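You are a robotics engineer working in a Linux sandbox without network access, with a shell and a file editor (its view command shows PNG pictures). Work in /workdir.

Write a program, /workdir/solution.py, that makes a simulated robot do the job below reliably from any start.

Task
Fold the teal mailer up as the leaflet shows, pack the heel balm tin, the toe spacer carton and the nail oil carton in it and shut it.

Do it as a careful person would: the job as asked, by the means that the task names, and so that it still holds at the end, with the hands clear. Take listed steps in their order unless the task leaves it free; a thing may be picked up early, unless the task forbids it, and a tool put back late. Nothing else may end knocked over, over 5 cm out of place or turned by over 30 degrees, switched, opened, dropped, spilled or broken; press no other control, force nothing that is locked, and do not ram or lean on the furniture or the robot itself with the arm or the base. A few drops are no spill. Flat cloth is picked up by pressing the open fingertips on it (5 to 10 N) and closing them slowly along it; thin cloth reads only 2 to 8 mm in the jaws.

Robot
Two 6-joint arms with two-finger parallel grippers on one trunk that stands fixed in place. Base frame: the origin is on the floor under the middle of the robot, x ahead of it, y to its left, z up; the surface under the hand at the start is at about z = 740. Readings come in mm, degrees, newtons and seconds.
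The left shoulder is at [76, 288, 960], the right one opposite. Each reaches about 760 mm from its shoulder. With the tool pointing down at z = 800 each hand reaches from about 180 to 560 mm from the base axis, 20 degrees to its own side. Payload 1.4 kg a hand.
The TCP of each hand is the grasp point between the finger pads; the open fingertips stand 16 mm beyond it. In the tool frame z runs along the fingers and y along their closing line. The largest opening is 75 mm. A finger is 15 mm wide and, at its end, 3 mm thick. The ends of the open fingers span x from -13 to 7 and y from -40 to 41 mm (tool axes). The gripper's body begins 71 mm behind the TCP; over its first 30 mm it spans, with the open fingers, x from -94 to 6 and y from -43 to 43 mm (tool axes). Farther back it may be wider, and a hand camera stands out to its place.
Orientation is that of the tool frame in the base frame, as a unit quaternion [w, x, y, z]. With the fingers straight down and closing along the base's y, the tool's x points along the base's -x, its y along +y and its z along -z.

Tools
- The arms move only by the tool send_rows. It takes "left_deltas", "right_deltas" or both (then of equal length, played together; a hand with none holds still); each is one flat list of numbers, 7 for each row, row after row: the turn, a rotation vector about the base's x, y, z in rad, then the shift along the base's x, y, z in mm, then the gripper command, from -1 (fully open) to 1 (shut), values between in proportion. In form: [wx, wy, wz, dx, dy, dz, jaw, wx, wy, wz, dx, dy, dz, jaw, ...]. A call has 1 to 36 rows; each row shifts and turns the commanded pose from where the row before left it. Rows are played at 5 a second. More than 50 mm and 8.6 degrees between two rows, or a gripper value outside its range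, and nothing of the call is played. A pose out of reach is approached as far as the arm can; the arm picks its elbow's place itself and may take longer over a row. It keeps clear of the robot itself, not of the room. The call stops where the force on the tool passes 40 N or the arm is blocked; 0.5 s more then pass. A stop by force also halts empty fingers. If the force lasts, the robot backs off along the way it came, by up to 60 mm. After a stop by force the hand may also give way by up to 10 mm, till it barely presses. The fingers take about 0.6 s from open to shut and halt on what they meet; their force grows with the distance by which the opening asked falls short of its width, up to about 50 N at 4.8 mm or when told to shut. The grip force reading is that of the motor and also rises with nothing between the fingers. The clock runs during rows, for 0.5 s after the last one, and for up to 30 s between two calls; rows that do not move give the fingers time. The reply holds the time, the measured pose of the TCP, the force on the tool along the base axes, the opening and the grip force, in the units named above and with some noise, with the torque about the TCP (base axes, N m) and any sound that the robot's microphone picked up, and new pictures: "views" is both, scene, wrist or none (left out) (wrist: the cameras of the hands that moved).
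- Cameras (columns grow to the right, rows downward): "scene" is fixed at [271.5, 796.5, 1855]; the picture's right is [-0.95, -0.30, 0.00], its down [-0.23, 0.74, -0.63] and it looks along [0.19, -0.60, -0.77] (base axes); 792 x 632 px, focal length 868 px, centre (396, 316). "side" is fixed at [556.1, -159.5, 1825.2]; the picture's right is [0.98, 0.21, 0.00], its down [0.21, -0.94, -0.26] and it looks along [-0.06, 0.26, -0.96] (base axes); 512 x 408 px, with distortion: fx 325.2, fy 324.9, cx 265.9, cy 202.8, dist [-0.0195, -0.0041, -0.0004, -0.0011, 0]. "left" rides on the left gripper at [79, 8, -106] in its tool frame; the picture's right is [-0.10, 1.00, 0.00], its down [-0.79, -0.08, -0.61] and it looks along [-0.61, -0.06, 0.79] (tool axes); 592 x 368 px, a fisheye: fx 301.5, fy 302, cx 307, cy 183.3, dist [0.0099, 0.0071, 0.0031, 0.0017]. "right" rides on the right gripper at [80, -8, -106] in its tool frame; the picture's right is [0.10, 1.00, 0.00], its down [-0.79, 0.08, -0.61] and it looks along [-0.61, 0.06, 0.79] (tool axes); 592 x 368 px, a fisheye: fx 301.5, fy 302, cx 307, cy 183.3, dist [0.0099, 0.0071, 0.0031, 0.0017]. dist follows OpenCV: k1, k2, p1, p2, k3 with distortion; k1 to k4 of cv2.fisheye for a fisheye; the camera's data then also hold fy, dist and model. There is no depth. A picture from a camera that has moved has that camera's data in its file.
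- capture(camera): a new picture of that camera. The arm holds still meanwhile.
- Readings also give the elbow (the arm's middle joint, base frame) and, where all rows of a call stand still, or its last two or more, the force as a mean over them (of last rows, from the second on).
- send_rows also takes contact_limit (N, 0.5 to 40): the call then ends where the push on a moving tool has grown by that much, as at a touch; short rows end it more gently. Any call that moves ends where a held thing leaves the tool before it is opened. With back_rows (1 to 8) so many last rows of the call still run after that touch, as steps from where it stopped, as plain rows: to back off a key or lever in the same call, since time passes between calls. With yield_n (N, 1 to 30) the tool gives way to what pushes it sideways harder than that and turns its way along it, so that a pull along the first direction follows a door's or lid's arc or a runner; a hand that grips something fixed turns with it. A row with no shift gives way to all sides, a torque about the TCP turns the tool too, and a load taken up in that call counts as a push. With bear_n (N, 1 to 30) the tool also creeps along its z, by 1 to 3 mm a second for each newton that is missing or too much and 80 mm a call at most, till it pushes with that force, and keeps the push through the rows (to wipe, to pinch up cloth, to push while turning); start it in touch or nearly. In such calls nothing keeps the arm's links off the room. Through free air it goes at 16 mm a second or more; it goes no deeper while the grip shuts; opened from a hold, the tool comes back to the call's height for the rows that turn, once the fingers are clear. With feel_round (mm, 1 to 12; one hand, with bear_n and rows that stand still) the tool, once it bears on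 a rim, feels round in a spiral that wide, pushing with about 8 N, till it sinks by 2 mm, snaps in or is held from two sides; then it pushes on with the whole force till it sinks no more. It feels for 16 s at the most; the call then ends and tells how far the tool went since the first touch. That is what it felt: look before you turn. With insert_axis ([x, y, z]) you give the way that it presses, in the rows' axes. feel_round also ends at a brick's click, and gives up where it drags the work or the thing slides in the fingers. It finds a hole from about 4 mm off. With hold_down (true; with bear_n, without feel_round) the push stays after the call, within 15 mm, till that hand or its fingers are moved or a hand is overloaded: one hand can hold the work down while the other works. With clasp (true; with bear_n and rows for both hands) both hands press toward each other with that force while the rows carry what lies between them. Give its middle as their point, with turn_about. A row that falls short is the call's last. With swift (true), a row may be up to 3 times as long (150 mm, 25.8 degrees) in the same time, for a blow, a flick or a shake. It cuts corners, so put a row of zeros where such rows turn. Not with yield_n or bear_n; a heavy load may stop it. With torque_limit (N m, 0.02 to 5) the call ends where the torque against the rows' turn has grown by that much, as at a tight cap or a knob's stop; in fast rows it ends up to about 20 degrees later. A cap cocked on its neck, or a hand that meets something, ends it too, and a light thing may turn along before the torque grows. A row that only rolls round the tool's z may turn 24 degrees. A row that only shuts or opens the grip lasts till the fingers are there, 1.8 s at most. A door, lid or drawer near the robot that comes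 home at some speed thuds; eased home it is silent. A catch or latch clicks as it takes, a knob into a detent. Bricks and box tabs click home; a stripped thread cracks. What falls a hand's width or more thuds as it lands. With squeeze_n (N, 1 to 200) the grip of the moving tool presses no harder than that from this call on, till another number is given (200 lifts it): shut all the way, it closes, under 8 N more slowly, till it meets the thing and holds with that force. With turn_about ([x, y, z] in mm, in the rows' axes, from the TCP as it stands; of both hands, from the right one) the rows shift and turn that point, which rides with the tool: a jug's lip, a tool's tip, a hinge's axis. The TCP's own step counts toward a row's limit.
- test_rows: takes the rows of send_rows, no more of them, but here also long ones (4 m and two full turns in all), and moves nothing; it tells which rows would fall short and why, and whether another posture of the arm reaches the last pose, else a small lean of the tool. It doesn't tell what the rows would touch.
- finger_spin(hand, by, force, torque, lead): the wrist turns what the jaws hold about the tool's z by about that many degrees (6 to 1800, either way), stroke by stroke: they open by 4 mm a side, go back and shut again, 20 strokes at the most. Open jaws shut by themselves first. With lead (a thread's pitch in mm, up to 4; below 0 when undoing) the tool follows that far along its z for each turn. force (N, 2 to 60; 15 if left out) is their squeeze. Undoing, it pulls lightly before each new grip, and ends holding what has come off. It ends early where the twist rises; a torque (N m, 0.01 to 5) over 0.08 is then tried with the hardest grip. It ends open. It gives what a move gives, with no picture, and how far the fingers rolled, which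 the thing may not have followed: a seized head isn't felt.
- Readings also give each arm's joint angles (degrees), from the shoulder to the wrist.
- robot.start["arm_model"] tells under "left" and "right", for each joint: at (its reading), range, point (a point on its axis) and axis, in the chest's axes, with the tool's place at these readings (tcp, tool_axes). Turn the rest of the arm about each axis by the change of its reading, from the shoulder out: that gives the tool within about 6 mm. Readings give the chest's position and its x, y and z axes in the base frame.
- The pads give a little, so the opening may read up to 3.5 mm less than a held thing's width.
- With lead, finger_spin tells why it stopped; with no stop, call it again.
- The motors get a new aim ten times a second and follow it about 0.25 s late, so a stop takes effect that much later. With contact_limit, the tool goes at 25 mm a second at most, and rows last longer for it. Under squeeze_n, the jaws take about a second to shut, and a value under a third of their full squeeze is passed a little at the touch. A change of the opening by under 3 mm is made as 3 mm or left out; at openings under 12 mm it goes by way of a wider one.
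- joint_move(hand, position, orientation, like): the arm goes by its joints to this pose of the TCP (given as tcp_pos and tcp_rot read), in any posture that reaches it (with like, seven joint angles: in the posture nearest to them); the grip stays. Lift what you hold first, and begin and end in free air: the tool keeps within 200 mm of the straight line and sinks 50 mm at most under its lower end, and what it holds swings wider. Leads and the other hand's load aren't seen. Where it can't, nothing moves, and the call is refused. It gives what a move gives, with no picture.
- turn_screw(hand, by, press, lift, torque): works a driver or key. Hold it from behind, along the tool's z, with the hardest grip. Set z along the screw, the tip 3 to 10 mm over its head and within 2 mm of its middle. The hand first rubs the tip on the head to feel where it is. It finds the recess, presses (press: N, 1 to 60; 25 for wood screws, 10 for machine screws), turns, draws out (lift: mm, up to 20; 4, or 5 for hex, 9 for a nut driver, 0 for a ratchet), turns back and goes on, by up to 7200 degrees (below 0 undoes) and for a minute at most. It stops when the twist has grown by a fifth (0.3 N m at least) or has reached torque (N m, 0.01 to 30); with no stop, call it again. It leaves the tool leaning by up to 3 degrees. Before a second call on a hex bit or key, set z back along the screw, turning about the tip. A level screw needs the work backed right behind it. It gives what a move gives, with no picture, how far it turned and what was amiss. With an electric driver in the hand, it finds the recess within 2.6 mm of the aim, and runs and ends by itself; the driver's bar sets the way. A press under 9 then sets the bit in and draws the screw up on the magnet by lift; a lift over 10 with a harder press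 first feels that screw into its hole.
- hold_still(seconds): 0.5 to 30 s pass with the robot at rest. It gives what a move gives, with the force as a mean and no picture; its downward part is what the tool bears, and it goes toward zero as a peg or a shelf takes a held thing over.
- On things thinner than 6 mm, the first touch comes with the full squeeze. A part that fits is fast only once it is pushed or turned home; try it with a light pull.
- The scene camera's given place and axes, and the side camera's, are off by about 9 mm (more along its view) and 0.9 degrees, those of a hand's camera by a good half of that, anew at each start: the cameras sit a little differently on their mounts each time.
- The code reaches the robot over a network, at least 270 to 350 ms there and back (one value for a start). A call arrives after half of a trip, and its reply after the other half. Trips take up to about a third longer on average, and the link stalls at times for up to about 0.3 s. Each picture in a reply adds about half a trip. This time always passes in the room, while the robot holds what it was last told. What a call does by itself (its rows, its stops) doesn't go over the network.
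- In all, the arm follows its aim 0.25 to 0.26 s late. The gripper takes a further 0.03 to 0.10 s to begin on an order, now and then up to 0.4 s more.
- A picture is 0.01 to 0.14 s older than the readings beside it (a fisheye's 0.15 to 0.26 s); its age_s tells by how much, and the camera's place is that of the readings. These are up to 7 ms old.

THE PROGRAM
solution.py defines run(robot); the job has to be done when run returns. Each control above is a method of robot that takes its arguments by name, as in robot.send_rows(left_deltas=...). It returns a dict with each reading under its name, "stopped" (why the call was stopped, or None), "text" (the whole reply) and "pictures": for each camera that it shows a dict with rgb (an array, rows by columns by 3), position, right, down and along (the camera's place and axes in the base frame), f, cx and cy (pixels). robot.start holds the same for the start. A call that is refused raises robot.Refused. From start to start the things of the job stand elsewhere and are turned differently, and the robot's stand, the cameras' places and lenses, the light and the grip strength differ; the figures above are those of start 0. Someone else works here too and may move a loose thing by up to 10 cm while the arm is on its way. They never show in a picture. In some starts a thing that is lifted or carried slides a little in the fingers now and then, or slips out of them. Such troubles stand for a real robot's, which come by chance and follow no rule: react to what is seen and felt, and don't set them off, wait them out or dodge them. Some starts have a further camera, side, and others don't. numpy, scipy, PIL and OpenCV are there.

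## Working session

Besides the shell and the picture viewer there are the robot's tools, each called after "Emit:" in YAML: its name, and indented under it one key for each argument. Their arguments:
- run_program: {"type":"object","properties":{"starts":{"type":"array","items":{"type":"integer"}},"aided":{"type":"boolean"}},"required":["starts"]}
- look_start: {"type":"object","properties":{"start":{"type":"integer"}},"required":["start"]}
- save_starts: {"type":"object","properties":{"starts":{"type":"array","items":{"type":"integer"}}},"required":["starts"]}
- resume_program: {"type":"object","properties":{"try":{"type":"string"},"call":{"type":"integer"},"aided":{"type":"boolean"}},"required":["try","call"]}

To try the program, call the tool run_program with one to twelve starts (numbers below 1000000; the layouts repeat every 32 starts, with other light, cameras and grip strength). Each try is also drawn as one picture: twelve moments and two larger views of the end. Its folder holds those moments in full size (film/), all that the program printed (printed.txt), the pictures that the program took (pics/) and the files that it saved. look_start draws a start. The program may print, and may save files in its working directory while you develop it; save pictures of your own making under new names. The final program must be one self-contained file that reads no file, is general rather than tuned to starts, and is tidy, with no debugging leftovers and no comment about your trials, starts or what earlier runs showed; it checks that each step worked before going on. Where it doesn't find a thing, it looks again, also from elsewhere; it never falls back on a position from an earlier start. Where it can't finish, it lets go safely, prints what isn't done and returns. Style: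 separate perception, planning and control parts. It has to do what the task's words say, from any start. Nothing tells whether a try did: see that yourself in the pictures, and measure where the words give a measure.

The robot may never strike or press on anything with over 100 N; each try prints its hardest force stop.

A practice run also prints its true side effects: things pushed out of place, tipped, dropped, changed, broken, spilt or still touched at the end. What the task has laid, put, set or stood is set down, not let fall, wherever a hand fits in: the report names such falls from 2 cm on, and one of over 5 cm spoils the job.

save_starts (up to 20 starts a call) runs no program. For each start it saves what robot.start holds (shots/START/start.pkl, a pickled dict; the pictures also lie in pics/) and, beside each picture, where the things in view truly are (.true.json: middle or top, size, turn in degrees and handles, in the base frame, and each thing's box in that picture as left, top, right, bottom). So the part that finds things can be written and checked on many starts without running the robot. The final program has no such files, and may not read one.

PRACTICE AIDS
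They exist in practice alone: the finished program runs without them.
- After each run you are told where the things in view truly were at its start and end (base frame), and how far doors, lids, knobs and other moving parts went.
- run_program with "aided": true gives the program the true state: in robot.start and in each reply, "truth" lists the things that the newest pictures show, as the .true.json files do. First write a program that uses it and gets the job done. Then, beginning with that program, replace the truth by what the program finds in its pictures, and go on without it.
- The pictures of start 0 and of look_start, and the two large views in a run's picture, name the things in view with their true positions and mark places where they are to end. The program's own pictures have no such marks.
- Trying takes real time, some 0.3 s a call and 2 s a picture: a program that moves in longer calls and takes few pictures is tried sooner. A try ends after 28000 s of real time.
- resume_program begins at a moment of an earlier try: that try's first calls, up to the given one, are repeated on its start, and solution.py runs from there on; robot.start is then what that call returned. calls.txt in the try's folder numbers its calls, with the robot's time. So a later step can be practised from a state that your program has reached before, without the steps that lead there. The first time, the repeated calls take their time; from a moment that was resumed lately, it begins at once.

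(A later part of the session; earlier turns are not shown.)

View /workdir/v/b.png

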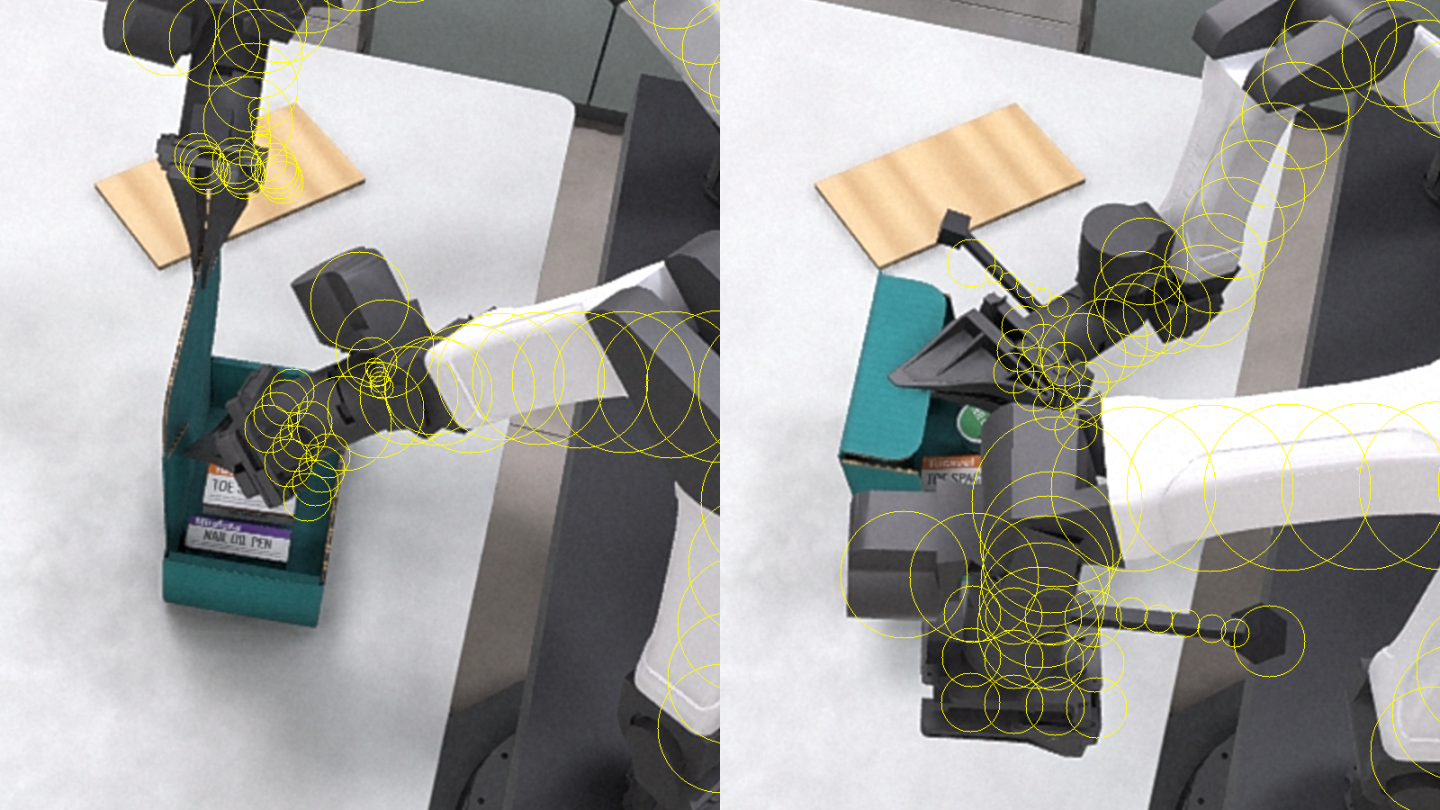

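```bash
cd /workdir; ls; wc -l src/*.py dev/*.py; cat mk.sh; cat src/10_geom.py src/20_arm.py
```

```text
dev
last.sh
mk.sh
pics
runs
shots
solution.py
src
start0
tab.py
v
    96 src/10_geom.py
   115 src/20_arm.py
   128 src/30_mailer.py
   328 src/50_plan.py
   375 src/55_moves.py
   140 src/56_moves2.py
   176 src/60_control.py
   321 dev/L.py
    17 dev/body.py
    31 dev/cam.py
    90 dev/ctl0.py
    24 dev/e1.py
    20 dev/e2.py
    17 dev/e3.py
    20 dev/e4.py
    16 dev/e5.py
    27 dev/e6.py
    12 dev/e7.py
    30 dev/e8.py
    20 dev/e9.py
    31 dev/fake.py
    13 dev/fitplate.py
    32 dev/geo.py
   111 dev/harness.py
    31 dev/kin.py
     9 dev/lay.py
    43 dev/lib0.py
    65 dev/model0.py
    11 dev/mont.py
    51 dev/off.py
    15 dev/pic.py
    15 dev/runlib.py
    23 dev/t1.py
    24 dev/t2.py
    45 dev/viz.py
  2522 total
cd /workdir; cat src/[0-8]*.py dev/harness.py dev/$1.py > solution.py
"""Folds a die-cut mailer, packs three things in it and shuts it.

Lengths are in mm, angles in degrees and forces in N.  The mailer's frame has
its origin on the table under the middle of the base, x toward the lid, y to
the left and z up.
"""
import itertools
import re

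import cv2
import numpy as np

# ======================================================================
# Geometry
# ======================================================================

X, Y, Z = np.eye(3)
DOWN = np.diag([-1., 1., -1.])
TABLE_Z = 740.


def vec(*values):
    return np.array(values, float)


def sin(angle):
    return np.sin(np.radians(angle))


def cos(angle):
    return np.cos(np.radians(angle))


def wrap(angle):
    return (angle + 180.) % 360. - 180.


def heading(azimuth):
    return np.stack([cos(azimuth), sin(azimuth), 0. * azimuth], -1)


def unit(v):
    return v / (np.linalg.norm(v, axis=-1, keepdims=True) + 1e-12)


def axis_rotation(axis, angle):
    """Rotation (or a stack of them) about coordinate axis 0, 1 or 2."""
    c, s = cos(angle), sin(angle)
    i, j = (axis + 1) % 3, (axis + 2) % 3
    R = np.zeros(np.shape(angle) + (3, 3))
    R[..., axis, axis] = 1.
    R[..., i, i] = R[..., j, j] = c
    R[..., j, i], R[..., i, j] = s, -s
    return R


def rx(angle):
    return axis_rotation(0, angle)


def ry(angle):
    return axis_rotation(1, angle)


def rz(angle):
    return axis_rotation(2, angle)


def rotation(turn):
    """Rotation matrix of a rotation vector in degrees."""
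    return cv2.Rodrigues(np.radians(np.asarray(turn, float)))[0]


def turn_of(R):
    """Rotation vector, in degrees, of a rotation matrix."""
    return np.degrees(cv2.Rodrigues(R)[0][:, 0])


def from_quaternion(q):
    w, v = q[0], np.array(q[1:], float)
    return rotation(unit(v) * 2 * np.degrees(np.arctan2(np.linalg.norm(v), w)))


def apply(R, v):
    return (R @ np.asarray(v, float)[..., None])[..., 0]


def transposed(R):
    return np.swapaxes(R, -1, -2)


def frame_of(place):
    """Rotation and origin of a thing that stands at (x, y, yaw) on the table."""
    return rz(place[2]), vec(place[0], place[1], TABLE_Z)


# ======================================================================
# Model of the robot
# ======================================================================

SIDE = {'left': 1., 'right': -1.}
OTHER = {'left': 'right', 'right': 'left'}
JOINT_LOW = vec(-148, -88, 2, -88, 2, -118)
JOINT_HIGH = vec(173, 118, 175, 88, 178, 118)
JOINT_STIFFNESS = vec(1.25, 1.25, 1.5, .35, .23, .2)     # N m per degree
UPPER_ARM, FOREARM, WRIST_LINK, ELBOW_BEND = 264., 252.3, 73.9, 13.76
WRIST_TO_TCP = vec(44., 0., 166.3)
TIP = vec(0., 0., 16.)
OPEN = 75.


def shoulder(hand):
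    return vec(60., 300. * SIDE[hand], 960.)


def forward(hand, q):
    """Shoulder, elbow, wrist, wrist centre, TCP and tool axes at joint angles q."""
    s = SIDE[hand]
    q = np.moveaxis(np.asarray(q, float), -1, 0)
    swing = rz(-s * q[0])
    start = shoulder(hand) + 20. * swing[..., 0]
    elbow = start + UPPER_ARM * (swing @ ry(q[1]))[..., 2]
    wrist = elbow + FOREARM * (swing @ ry(q[1] + q[2] - ELBOW_BEND))[..., 2]
    pitched = swing @ ry(q[1] + q[2] + q[3])
    centre = wrist + WRIST_LINK * pitched[..., 2]
    R = pitched @ rx(s * (90. - q[4])) @ rz(-s * q[5])
    return start, elbow, wrist, centre, centre + R @ WRIST_TO_TCP, R


def inverse(hand, p, R):
    """Joint angles for a tool pose, and how far inside the arm's limits it is."""
    s = SIDE[hand]
    d = p - R @ WRIST_TO_TCP - shoulder(hand)
    swing = np.degrees(np.arctan2(d[..., 1], d[..., 0]))
    M = rz(-swing) @ R
    pitch = (np.degrees(np.arctan2(M[..., 0, 2], M[..., 2, 2])) + 30.) % 360. - 30.
    yaw = np.degrees(np.arcsin(np.clip(-M[..., 1, 2], -1., 1.)))
    N = rx(-yaw) @ ry(-pitch) @ M
    roll = np.degrees(np.arctan2(N[..., 1, 0], N[..., 0, 0]))
    out = np.hypot(d[..., 0], d[..., 1]) - 20. - WRIST_LINK * sin(pitch)
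    up = d[..., 2] - WRIST_LINK * cos(pitch)
    span = np.hypot(out, up)
    fold = (span ** 2 - UPPER_ARM ** 2 - FOREARM ** 2) / (2 * UPPER_ARM * FOREARM)
    elbow = np.degrees(np.arccos(np.clip(fold, -1., 1.)))
    lift = np.degrees(np.arctan2(out, up)
                      - np.arctan2(FOREARM * sin(elbow), UPPER_ARM + FOREARM * cos(elbow)))
    q = np.stack([-s * swing, lift, elbow + ELBOW_BEND, pitch - lift - elbow - ELBOW_BEND,
                  90. - s * yaw, -s * roll], -1)
    margin = np.minimum(q - JOINT_LOW, JOINT_HIGH - q).min(-1)
    return q, np.minimum(margin, 0.5 * (UPPER_ARM + FOREARM - span))


def wind_up(hand, q, point, force):
    """How far beyond each of a stack of postures to command the joints for a push at a tool point."""
    *_, p, R = forward(hand, q[:, None] + np.vstack([np.zeros(6), 0.01 * np.eye(6)]))
    moved = p + apply(R, point[:, None])
    levers = (moved[:, 1:] - moved[:, :1]) / 1000. / np.radians(0.01)
    return apply(levers, force) / JOINT_STIFFNESS


def hand_shape():
    """Balls that stand for the hand: centres, radii and the finger (0: none) of each."""
    balls = []
    depth = (0, 16, 36, 46, 61, 78)
    back_edge, thickness = (-6, -20, -48, -62, -94, -94), (3, 7, 14, 18, 24, 24)
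    for finger, d in itertools.product((1, -1), (0, 6, 12, 19, 27, 36, 46, 56, 68)):
        back, half = np.interp(d, depth, back_edge), np.interp(d, depth, thickness) / 2
        for x in np.linspace(7 - half, back + half, 2 + d // 19):
            balls.append((x, finger * half, 16 - d, half, finger))
    balls += [(x, y, -78, 17, 0) for x in (-9, -32, -55, -79) for y in (-28, 0, 28)]
    balls += [(-44, 0, z, 34, 0) for z in (-115, -140, -166, -185)]
    balls += [(x, 0, z, r, 0) for x, z, r in ((5, -135, 9), (20, -131, 8), (35, -127, 8),
                                              (50, -122, 8), (63, -118, 8), (83, -111, 20))]
    balls = np.array(balls, float)
    return balls[:, :3], balls[:, 3], balls[:, 4]


HAND_CENTRES, HAND_RADII, HAND_FINGER = hand_shape()
RADII = np.r_[HAND_RADII, [34., 34., 36., 42.], [40.] * 7, [40.] * 5]
IS_FINGER = np.r_[HAND_FINGER != 0, [False] * 16]
IS_CAMERA = np.r_[HAND_CENTRES[:, 0] > 10., [False] * 16]
FROM_TIP = np.r_[16. - HAND_CENTRES[:, 2], [300.] * 16]


def arm_balls(hand, q, opening):
    """Centres of the balls that cover hand and arm, for a stack of postures."""
    start, elbow, wrist, centre, p, R = forward(hand, q)
    local = HAND_CENTRES + opening[:, None, None] / 2 * HAND_FINGER[:, None] * Y
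    across = heading(90. - SIDE[hand] * q[:, 0])
    motor, above = np.cross(unit(centre - wrist), across), np.cross(unit(wrist - elbow), across)
    links = [a[:, None] + (b - a)[:, None] * np.arange(1, n + 1)[:, None] / n for a, b, n in (
        (centre, centre + 74. * motor, 2), (centre, wrist, 2),
        (wrist + 10. * above, elbow + 25. * above, 7), (elbow, start, 5))]
    return np.concatenate([local @ transposed(R) + p[:, None]] + links, 1)


def gap_to_trunk(balls):
    """Room between each ball of hand and wrist and the plate that carries the arms."""
    b = balls[:, :-12]
    ahead = np.maximum(b[..., 0] - np.where(IS_CAMERA[:-12], 150., 183.), 0.)
    return np.hypot(ahead, np.maximum(b[..., 2] - 880., 0.)) - RADII[:-12] - 12.


def gap_between_arms(a, b):
    """Room between the arms beyond what the robot itself insists on."""
    big = RADII > 6.
    a, b, r = a[:, big], b[:, big], (RADII + np.where(IS_CAMERA, 4., 22.))[big]
    square = (a * a).sum(2)[:, :, None] + (b * b).sum(2)[:, None] - 2 * a @ transposed(b)
    return (np.sqrt(np.maximum(square, 0.)) - r[:, None] - r).min((1, 2))
```

```bash
cd /workdir; cat src/30_mailer.py src/50_plan.py
```

```text
# ======================================================================
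# Model of the mailer
# ======================================================================

CARD = 2.8
HALF_DEPTH, HALF_WIDTH, WALL = 61.5, 103., 63.2
FLANK = {1: 'left', -1: 'right'}


class Panel:
    """A flat part of the blank; it folds up about a crease on its parent."""

    def __init__(self, name, parent, crease, inward, corners):
        self.name, self.parent = name, parent
        self.crease = vec(*crease, 0.)
        self.inward = inward
        self.axis = np.cross(Z, heading(inward))
        self.corners = np.c_[np.array(corners, float), np.zeros(len(corners))]


def blank_panels():
    def mirrored(corners):
        return [(u, -v) for u, v in corners[::-1]]

    def rectangle(u0, u1, v0, v1):
        return [(u0, v0), (u1, v0), (u1, v1), (u0, v1)]

    rounded = [(283 + 18 * cos(a), 69.5 + 18 * sin(a)) for a in (0, 45, 90)]
    ear = [(64.5, 99.8), (122.7, 99.8), (120.5, 134), (106.5, 158), (68, 158), (64.5, 154)]
    wing = [(128, 91.8), (236, 91.8), (218, 146.5), (178, 146.5), (158, 134), (140, 119), (130, 104)]
    inner = [(-58.5, 173.1), (58.5, 173.1), (55.5, 234.7), (-55.5, 234.7)]
    panels = [
        Panel('base', None, (0, 0), 0, rectangle(-61.5, 61.5, -103, 103)),
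        Panel('front', 'base', (-61.5, 0), 0, rectangle(-124.7, -61.5, -99.8, 99.8)),
        Panel('back', 'base', (61.5, 0), 180, rectangle(61.5, 124.7, -99.8, 99.8)),
        Panel('lid', 'back', (124.7, 0), 180, rectangle(124.7, 244, -91.8, 91.8)),
        Panel('tuck', 'lid', (244, 0), 180, [(244, -87.5)] + mirrored(rounded) + rounded + [(244, 87.5)])]
    for s, flank in FLANK.items():
        for name, parent, v, corners in (
                ('front ear', 'front', 99.8, [(-u, v) for u, v in ear[::-1]]),
                ('back ear', 'back', 99.8, ear),
                ('outer', 'base', 103., rectangle(-62.5, 62.5, 103, 166.4)),
                ('top', flank + ' outer', 166.4, rectangle(-58.5, 58.5, 166.4, 173.1)),
                ('inner', flank + ' top', 173.1, inner),
                ('wing', 'lid', 91.8, wing)):
            panels.append(Panel(f'{flank} {name}', parent, (0, s * v), -90 * s,
                                corners if s > 0 else mirrored(corners)))
    return panels


PANELS = blank_panels()
INDEX = {panel.name: i for i, panel in enumerate(PANELS)}


def panel_borders():
    """Outward normals and offsets of the borders of each panel, padded to eight."""
    normals, offsets = np.zeros((len(PANELS), 8, 3)), np.zeros((len(PANELS), 8))
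    for i, panel in enumerate(PANELS):
        n = unit(np.cross(np.roll(panel.corners, -1, 0) - panel.corners, Z))
        normals[i, :len(n)], offsets[i, :len(n)] = n, (n * panel.corners).sum(1)
    return normals, offsets


BORDER_NORMALS, BORDER_OFFSETS = panel_borders()


def panel_frames(angles):
    """Rotation and shift of each panel in the mailer's frame, for (stacks of) crease angles."""
    R = np.zeros(angles.shape + (3, 3))
    p = np.zeros(angles.shape + (3,))
    R[..., 0, :, :], p[..., 0, :] = np.eye(3), CARD / 2 * Z
    for i, panel in enumerate(PANELS[1:], 1):
        axis = int(np.argmax(np.abs(panel.axis)))
        fold = axis_rotation(axis, angles[..., i] * panel.axis[axis])
        up = INDEX[panel.parent]
        R[..., i, :, :] = R[..., up, :, :] @ fold
        p[..., i, :] = p[..., up, :] + apply(R[..., up, :, :], panel.crease - fold @ panel.crease)
    return R, p


def offsets_from_panels(points, frames):
    """How far points (n, m, 3) lie beside each panel, and how far before its inner face."""
    R, p = frames
    planes = np.concatenate([BORDER_NORMALS @ transposed(R), R[..., None, :, 2]], 2)
    offsets = apply(planes, p)
    offsets[..., :8] += BORDER_OFFSETS
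    n = len(points)
    heights = planes.reshape(n, -1, 3).astype('f') @ transposed(points).astype('f')
    heights = heights.reshape(n, len(PANELS), 9, -1) - offsets[..., None].astype('f')
    return np.maximum(heights[:, :, :8].max(2), 0.), heights[:, :, 8]


class Mailer:
    """Where the mailer stands, (x, y, yaw), and how far each crease is folded."""

    def __init__(self, place, angles=None):
        self.place = np.array(place, float)
        self.angles = np.zeros(len(PANELS)) if angles is None else np.array(angles, float)

    def __getitem__(self, name):
        return self.angles[INDEX[name]]

    def __setitem__(self, name, angle):
        self.angles[INDEX[name]] = angle

    def folded(self, folds):
        other = Mailer(self.place, self.angles)
        for name, angle in folds.items():
            other[name] = angle
        return other

    def in_line(self, name):
        """A panel and those of its flaps that are not yet folded."""
        return [name] + [p.name for p in PANELS if p.parent == name and abs(self[p.name]) < 20.]

    def on_panel(self, name, u, v):
        """A point of the flat blank as it now stands, and the way that folds its panel on."""
        R, p = panel_frames(self.angles)
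        i = INDEX[name]
        return R[i] @ vec(u, v, 0.) + p[i], R[i][:, 2]

    def outlines(self):
        """The corners of each panel in the robot's frame."""
        R, p = panel_frames(self.angles)
        turn, origin = frame_of(self.place)
        return [(panel.corners @ R[i].T + p[i]) @ turn.T + origin for i, panel in enumerate(PANELS)]


# ======================================================================
# Planning: hand poses, rehearsal of a move, choice of its postures
# ======================================================================

PARK = vec(-15, 0, 105, 75, 90, 0)
ANYHOW, FROM_OUTSIDE = 1, 2


class Trouble(Exception):
    """A step did not go as it should."""


class Way:
    """A waypoint: the tool's `point` is to be `at` a place, with axes R.

    What is left out stays as it was.  `force` is the push that the hand is to
    exert, `shut` tells the fingers to squeeze (`opening` is then what they are
    expected to reach), `touch` tells which panels the fingers may lie
    against, and how, and `folds` the crease angles that are expected there.
    """

    KEPT = ('at', 'R', 'point', 'opening', 'shut', 'force', 'touch')

    def __init__(self, at=None, R=None, point=None, opening=None, shut=None, force=None,
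                 touch=None, folds=None, place=None, frame=None, step=25., turn=6., rows=1):
        self.at, self.R, self.point, self.opening = at, R, point, opening
        self.shut, self.force, self.touch = shut, force, touch
        self.folds, self.place, self.frame = folds or {}, place, frame
        self.step, self.turn, self.rows = step, turn, rows

    def following(self, last, place):
        """This waypoint in the robot's frame, filled in from the one before."""
        turn, origin = frame_of(place if self.frame is None else self.frame)
        full = Way(step=self.step, turn=self.turn, rows=self.rows)
        for key in self.KEPT:
            value = getattr(self, key)
            if value is None:
                value = getattr(last, key)
            elif key in ('at', 'R', 'force'):
                value = turn @ value + (origin if key == 'at' else 0.)
            setattr(full, key, value)
        return full

    def tcp(self):
        return self.at - self.R @ self.point


def free_way(hand, q, opening):
    *_, p, R = forward(hand, q)
    return Way(p + R @ TIP, R, TIP, opening, False, np.zeros(3), {})


class Track:
    """The poses on the way from one full waypoint to the next."""

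    def __init__(self, a, b, coarse=False):
        swing = turn_of(b.R @ a.R.T)
        length, angle = np.linalg.norm(b.at - a.at), np.linalg.norm(swing)
        if coarse:
            count = max(length / 30., angle / 15., 1.)
        else:
            count = max(length / b.step, angle / b.turn, np.linalg.norm(b.force - a.force) / 3.,
                        b.rows)
        self.share = share = np.arange(1., np.ceil(count) + 1.) / np.ceil(count)
        self.R = np.array([rotation(swing * t) @ a.R for t in share])
        self.point, self.force = self.between(a.point, b.point), self.between(a.force, b.force)
        self.p = self.between(a.at, b.at) - apply(self.R, self.point)
        self.opening = self.between(a.opening, b.opening)

    def between(self, a, b):
        return a + np.multiply.outer(self.share, b - a)


class Block:
    """Something on the table that the hands and the mailer have to keep clear of."""

    def __init__(self, place, half, top):
        self.place, self.half, self.top = np.array(place, float), np.array(half, float), top

    def gap(self, points):
        turn, origin = frame_of(self.place)
        local = (points - origin) @ turn
        beside = np.maximum(np.abs(local[..., :2]) - self.half, 0.)
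        return np.sqrt((beside ** 2).sum(-1) + np.maximum(local[..., 2] - self.top, 0.) ** 2)


class Item(Block):
    """One of the things to be packed; its long side lies along its yaw."""

    def __init__(self, name, half, height, squeeze):
        super().__init__((0., 0., 0.), half, height)
        self.name, self.height, self.squeeze = name, height, squeeze

    @property
    def bottom(self):
        return self.top - self.height


def room_around(balls, places, frames, blocks, touch=None):
    """Room between an arm and each of: mailer, table, other things, trunk; per posture.

    Toward the fingertips less room is asked for, and none at the tips themselves.
    """
    turn = rz(places[:, 2])
    local = (balls[:, :-5] - np.c_[places[:, :2], np.full(len(places), TABLE_Z)][:, None]) @ turn
    beside, before = offsets_from_panels(local, frames)
    gaps = np.hypot(beside, before) - CARD / 2 - RADII[:-5]
    if touch is not None:
        pose, panel = np.nonzero(touch)
        behind = np.where((beside[pose, panel] < 1.) & (touch[pose, panel] == FROM_OUTSIDE)[:, None],
                          7. - before[pose, panel] - RADII[:-5], 99.)
        gaps[pose, panel] = np.where(IS_FINGER[:-5], behind, gaps[pose, panel])
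    counted = FROM_TIP[:-5] > 10.
    scale = np.clip(FROM_TIP[:-5] / 50., 0.25, 1.)
    near = [gaps.min(1), local[..., 2] - RADII[:-5], np.full(local.shape[:2], 99.)]
    for block in blocks:
        near[2] = np.minimum(near[2], block.gap(balls[:, :-5]) - RADII[:-5])
    return np.c_[np.stack([(g / scale)[:, counted].min(1) for g in near], 1),
                 gap_to_trunk(balls).min(1)]


class Mover:
    """What rehearsing a move and making it have in common."""

    def __init__(self, box, stance, blocks):
        self.box, self.stance, self.blocks = box, stance, blocks
        self.grips, self.carrying = {}, False

    def advance(self, hand, way, coarse=False):
        """Takes over a waypoint; gives the track to it and the mailer as it was before."""
        before = Mailer(self.box.place, self.box.angles)
        if way.place is not None:
            self.box.place = np.array(way.place, float)
        for name, angle in way.folds.items():
            self.box[name] = angle
        last, self.stance[hand] = self.stance[hand], way.following(self.stance[hand], self.box.place)
        return Track(last, self.stance[hand], coarse), before

    def here(self, hand):
        """Place of the hand's tool point and its axes, in the mailer's frame."""
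        turn, origin = frame_of(self.box.place)
        return (self.stance[hand].at - origin) @ turn, turn.T @ self.stance[hand].R


class Rehearsal(Mover):
    """Goes through a move in thought and tells how much room it leaves."""

    def __init__(self, start):
        super().__init__(Mailer(start.box.place, start.box.angles), dict(start.stance), list(start.blocks))
        self.grips, self.samples = dict(start.grips), []

    def note(self, places, angles, moving=None, track=None):
        sample, n = {'places': places, 'angles': angles}, len(places)
        for hand, way in self.stance.items():
            touch = np.zeros((n, len(PANELS)), int)
            for name, how in way.touch.items():
                touch[:, INDEX[name]] = how
            if hand == moving:
                sample[hand] = track.p, track.R, track.opening, track.point, track.force, touch
            else:
                standing = way.tcp(), way.R, way.opening, way.point, way.force
                sample[hand] = *(np.array([part] * n, float) for part in standing), touch
        self.samples.append(sample)

    def reach(self, hand, way):
        self.stance[hand] = way.following(free_way(hand, PARK, self.stance[hand].opening), self.box.place)
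        self.imagine({})

    def move(self, hand, *ways, **_):
        for way in ways:
            track, before = self.advance(hand, way, coarse=True)
            self.note(track.between(before.place, self.box.place),
                      track.between(before.angles, self.box.angles), hand, track)

    def park(self, hand):
        self.stance[hand] = free_way(hand, PARK, self.stance[hand].opening)

    def imagine(self, folds):
        """Also asks for room with the creases at these angles."""
        self.note(self.box.place[None].copy(), self.box.folded(folds).angles[None])

    def look(self, *_, **__):
        pass

    def push_home(self, *_, **__):
        pass

    def until_clicks(self, _, attempts):
        return attempts[:1]

    def check_grip(self, *_, **__):
        pass

    def margins(self):
        """For each pose: the room of each arm (limits, four kinds of gap), then between the arms."""
        places, angles = (np.concatenate([s[key] for s in self.samples]) for key in ('places', 'angles'))
        frames = panel_frames(angles)
        columns, commanded = [], []
        for hand in SIDE:
            p, R, opening, point, force, touch = map(np.concatenate, zip(*(s[hand] for s in self.samples)))
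            q, margin = inverse(hand, p, R)
            balls = arm_balls(hand, q, opening) + (p - forward(hand, q)[4])[:, None]
            room = room_around(balls, places, frames, self.blocks, touch)
            hard = np.linalg.norm(force, axis=1) > 5.
            if hard.any():
                q = q[hard] + wind_up(hand, q[hard], point[hard], force[hard])
                balls[hard] = arm_balls(hand, q, opening[hard])
                margin[hard] = np.minimum(margin[hard], np.minimum(q - JOINT_LOW, JOINT_HIGH - q).min(1))
                room[hard, -1] = gap_to_trunk(balls[hard]).min(1)
            columns += [2. * margin[:, None], room]
            commanded.append(balls)
        return np.hstack(columns + [gap_between_arms(*commanded)[:, None]])


def tunable(**limits):
    """Marks a move whose named arguments may be chosen within these limits."""
    def mark(move):
        move.limits = limits
        return move
    return mark


def rate(start, move, choice):
    """A smooth measure of the room that a move leaves, and the least room."""
    rehearsal = Rehearsal(start)
    move(rehearsal, **choice)
    margins = rehearsal.margins()
    least = margins.min()
    return least - 4. * np.log(np.exp((least - margins) / 4.).sum(1).mean()), least


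def tune(start, move, seeds, enough=12., trials=300):
    """The arguments for a move that leave the most room, found by climbing from the seeds."""
    random = np.random.default_rng(0)
    names = list(move.limits)
    low, high = np.array([move.limits[name] for name in names], float).T
    rated = [(*rate(start, move, seed), seed) for seed in seeds]
    for _, least, seed in rated:
        if least >= enough:
            return seed, least
    best = None
    for score, least, choice in sorted(rated, key=lambda r: -r[0])[:4]:
        spread = 0.08
        for _ in range(trials):
            change = random.normal(0., spread, len(names)) * (random.random(len(names)) < 0.5)
            values = np.clip(vec(*(choice[name] for name in names)) + change * (high - low), low, high)
            trial = {**choice, **dict(zip(names, values))}
            new_score, new_least = rate(start, move, trial)
            spread = np.clip(spread * (1.3 if new_score > score else 0.95), 0.015, 0.15)
            if new_score > score:
                score, least, choice = new_score, new_least, trial
            if least >= enough:
                return choice, least
        if best is None or least > best[1]:
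            best = choice, least
    return best


def free_route(start, hand, q_from, q_to, opening, bulk):
    """Postures by which an arm gets through free air from one posture to another."""
    other = start.stance[OTHER[hand]]
    other_balls = arm_balls(OTHER[hand], inverse(OTHER[hand], other.tcp(), other.R)[0][None],
                            vec(other.opening))
    R, p = panel_frames(start.box.angles)

    def room(q):
        n = len(q)
        balls = arm_balls(hand, q, np.full(n, opening))
        frames = np.broadcast_to(R, (n,) + R.shape), np.broadcast_to(p, (n,) + p.shape)
        around = room_around(balls, np.tile(start.box.place, (n, 1)), frames, start.blocks)
        tips = balls[:, FROM_TIP < 1.]
        turn, origin = frame_of(start.box.place)
        beside = np.hypot(*offsets_from_panels((tips - origin) @ turn, frames)).min((1, 2)) - bulk
        return np.c_[around, tips[..., 2].min(1) - TABLE_Z - bulk, beside, gap_between_arms(balls, other_balls)].min(1)

    nodes = [q_from, q_to, PARK]
    random = np.random.default_rng(0)
    for q in (q_from, q_to, (q_from + q_to) / 2):
        *_, tcp, axes = forward(hand, q)
        shifts = [60 * Z, 120 * Z, 190 * Z, -60 * axes[:, 2], -120 * axes[:, 2]]
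        shifts += list(random.normal(0., 70., (14, 3)) + 70 * Z)
        lifted, margin = inverse(hand, tcp + np.array(shifts), np.tile(axes, (len(shifts), 1, 1)))
        nodes += list(lifted[margin > 3.]) + [(q + PARK) / 2 + random.normal(0., 10., 6) for _ in range(4)]
    nodes = np.clip(nodes, JOINT_LOW + 2., JOINT_HIGH - 2.)
    nodes[:2] = q_from, q_to
    own = room(nodes)
    tcp = forward(hand, nodes)[4]
    length = (np.linalg.norm(tcp[:, None] - tcp, axis=2)
              + 3. * np.abs(nodes[:, None] - nodes).max(2) + 30.)
    for asked in (25., 12., 4.):
        cost = length.copy()
        unfit = np.nonzero(own[2:] < asked)[0] + 2
        cost[unfit] = cost[:, unfit] = np.inf
        checked = set()
        while True:
            route = shortest_route(cost)
            if route is None:
                break
            for i, j in zip(route, route[1:]):
                if (i, j) not in checked:
                    checked.add((i, j))
                    share = np.linspace(0., 1., int(length[i, j] / 15.) + 2)
                    need = np.minimum(np.minimum(own[i] - 4. + 0.1 * share * length[i, j],
                                                 own[j] - 4. + 0.1 * (1. - share) * length[i, j]), asked)
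                    if (room(nodes[i] + share[:, None] * (nodes[j] - nodes[i])) < need).any():
                        cost[i, j] = cost[j, i] = np.inf
                        break
            else:
                return nodes[route]
    raise Trouble(f'the {hand} arm finds no free way')


def shortest_route(cost):
    """Cheapest chain of nodes from node 0 to node 1, or None."""
    total, came_from = cost[0].copy(), np.zeros(len(cost), int)
    total[0] = 0.
    for _ in range(4):
        via = total[:, None] + cost
        better = via.min(0) < total
        came_from[better], total[better] = via.argmin(0)[better], via.min(0)[better]
    if not np.isfinite(total[1]):
        return None
    route = [1]
    while route[-1]:
        route.append(int(came_from[route[-1]]))
    return route[::-1]
```

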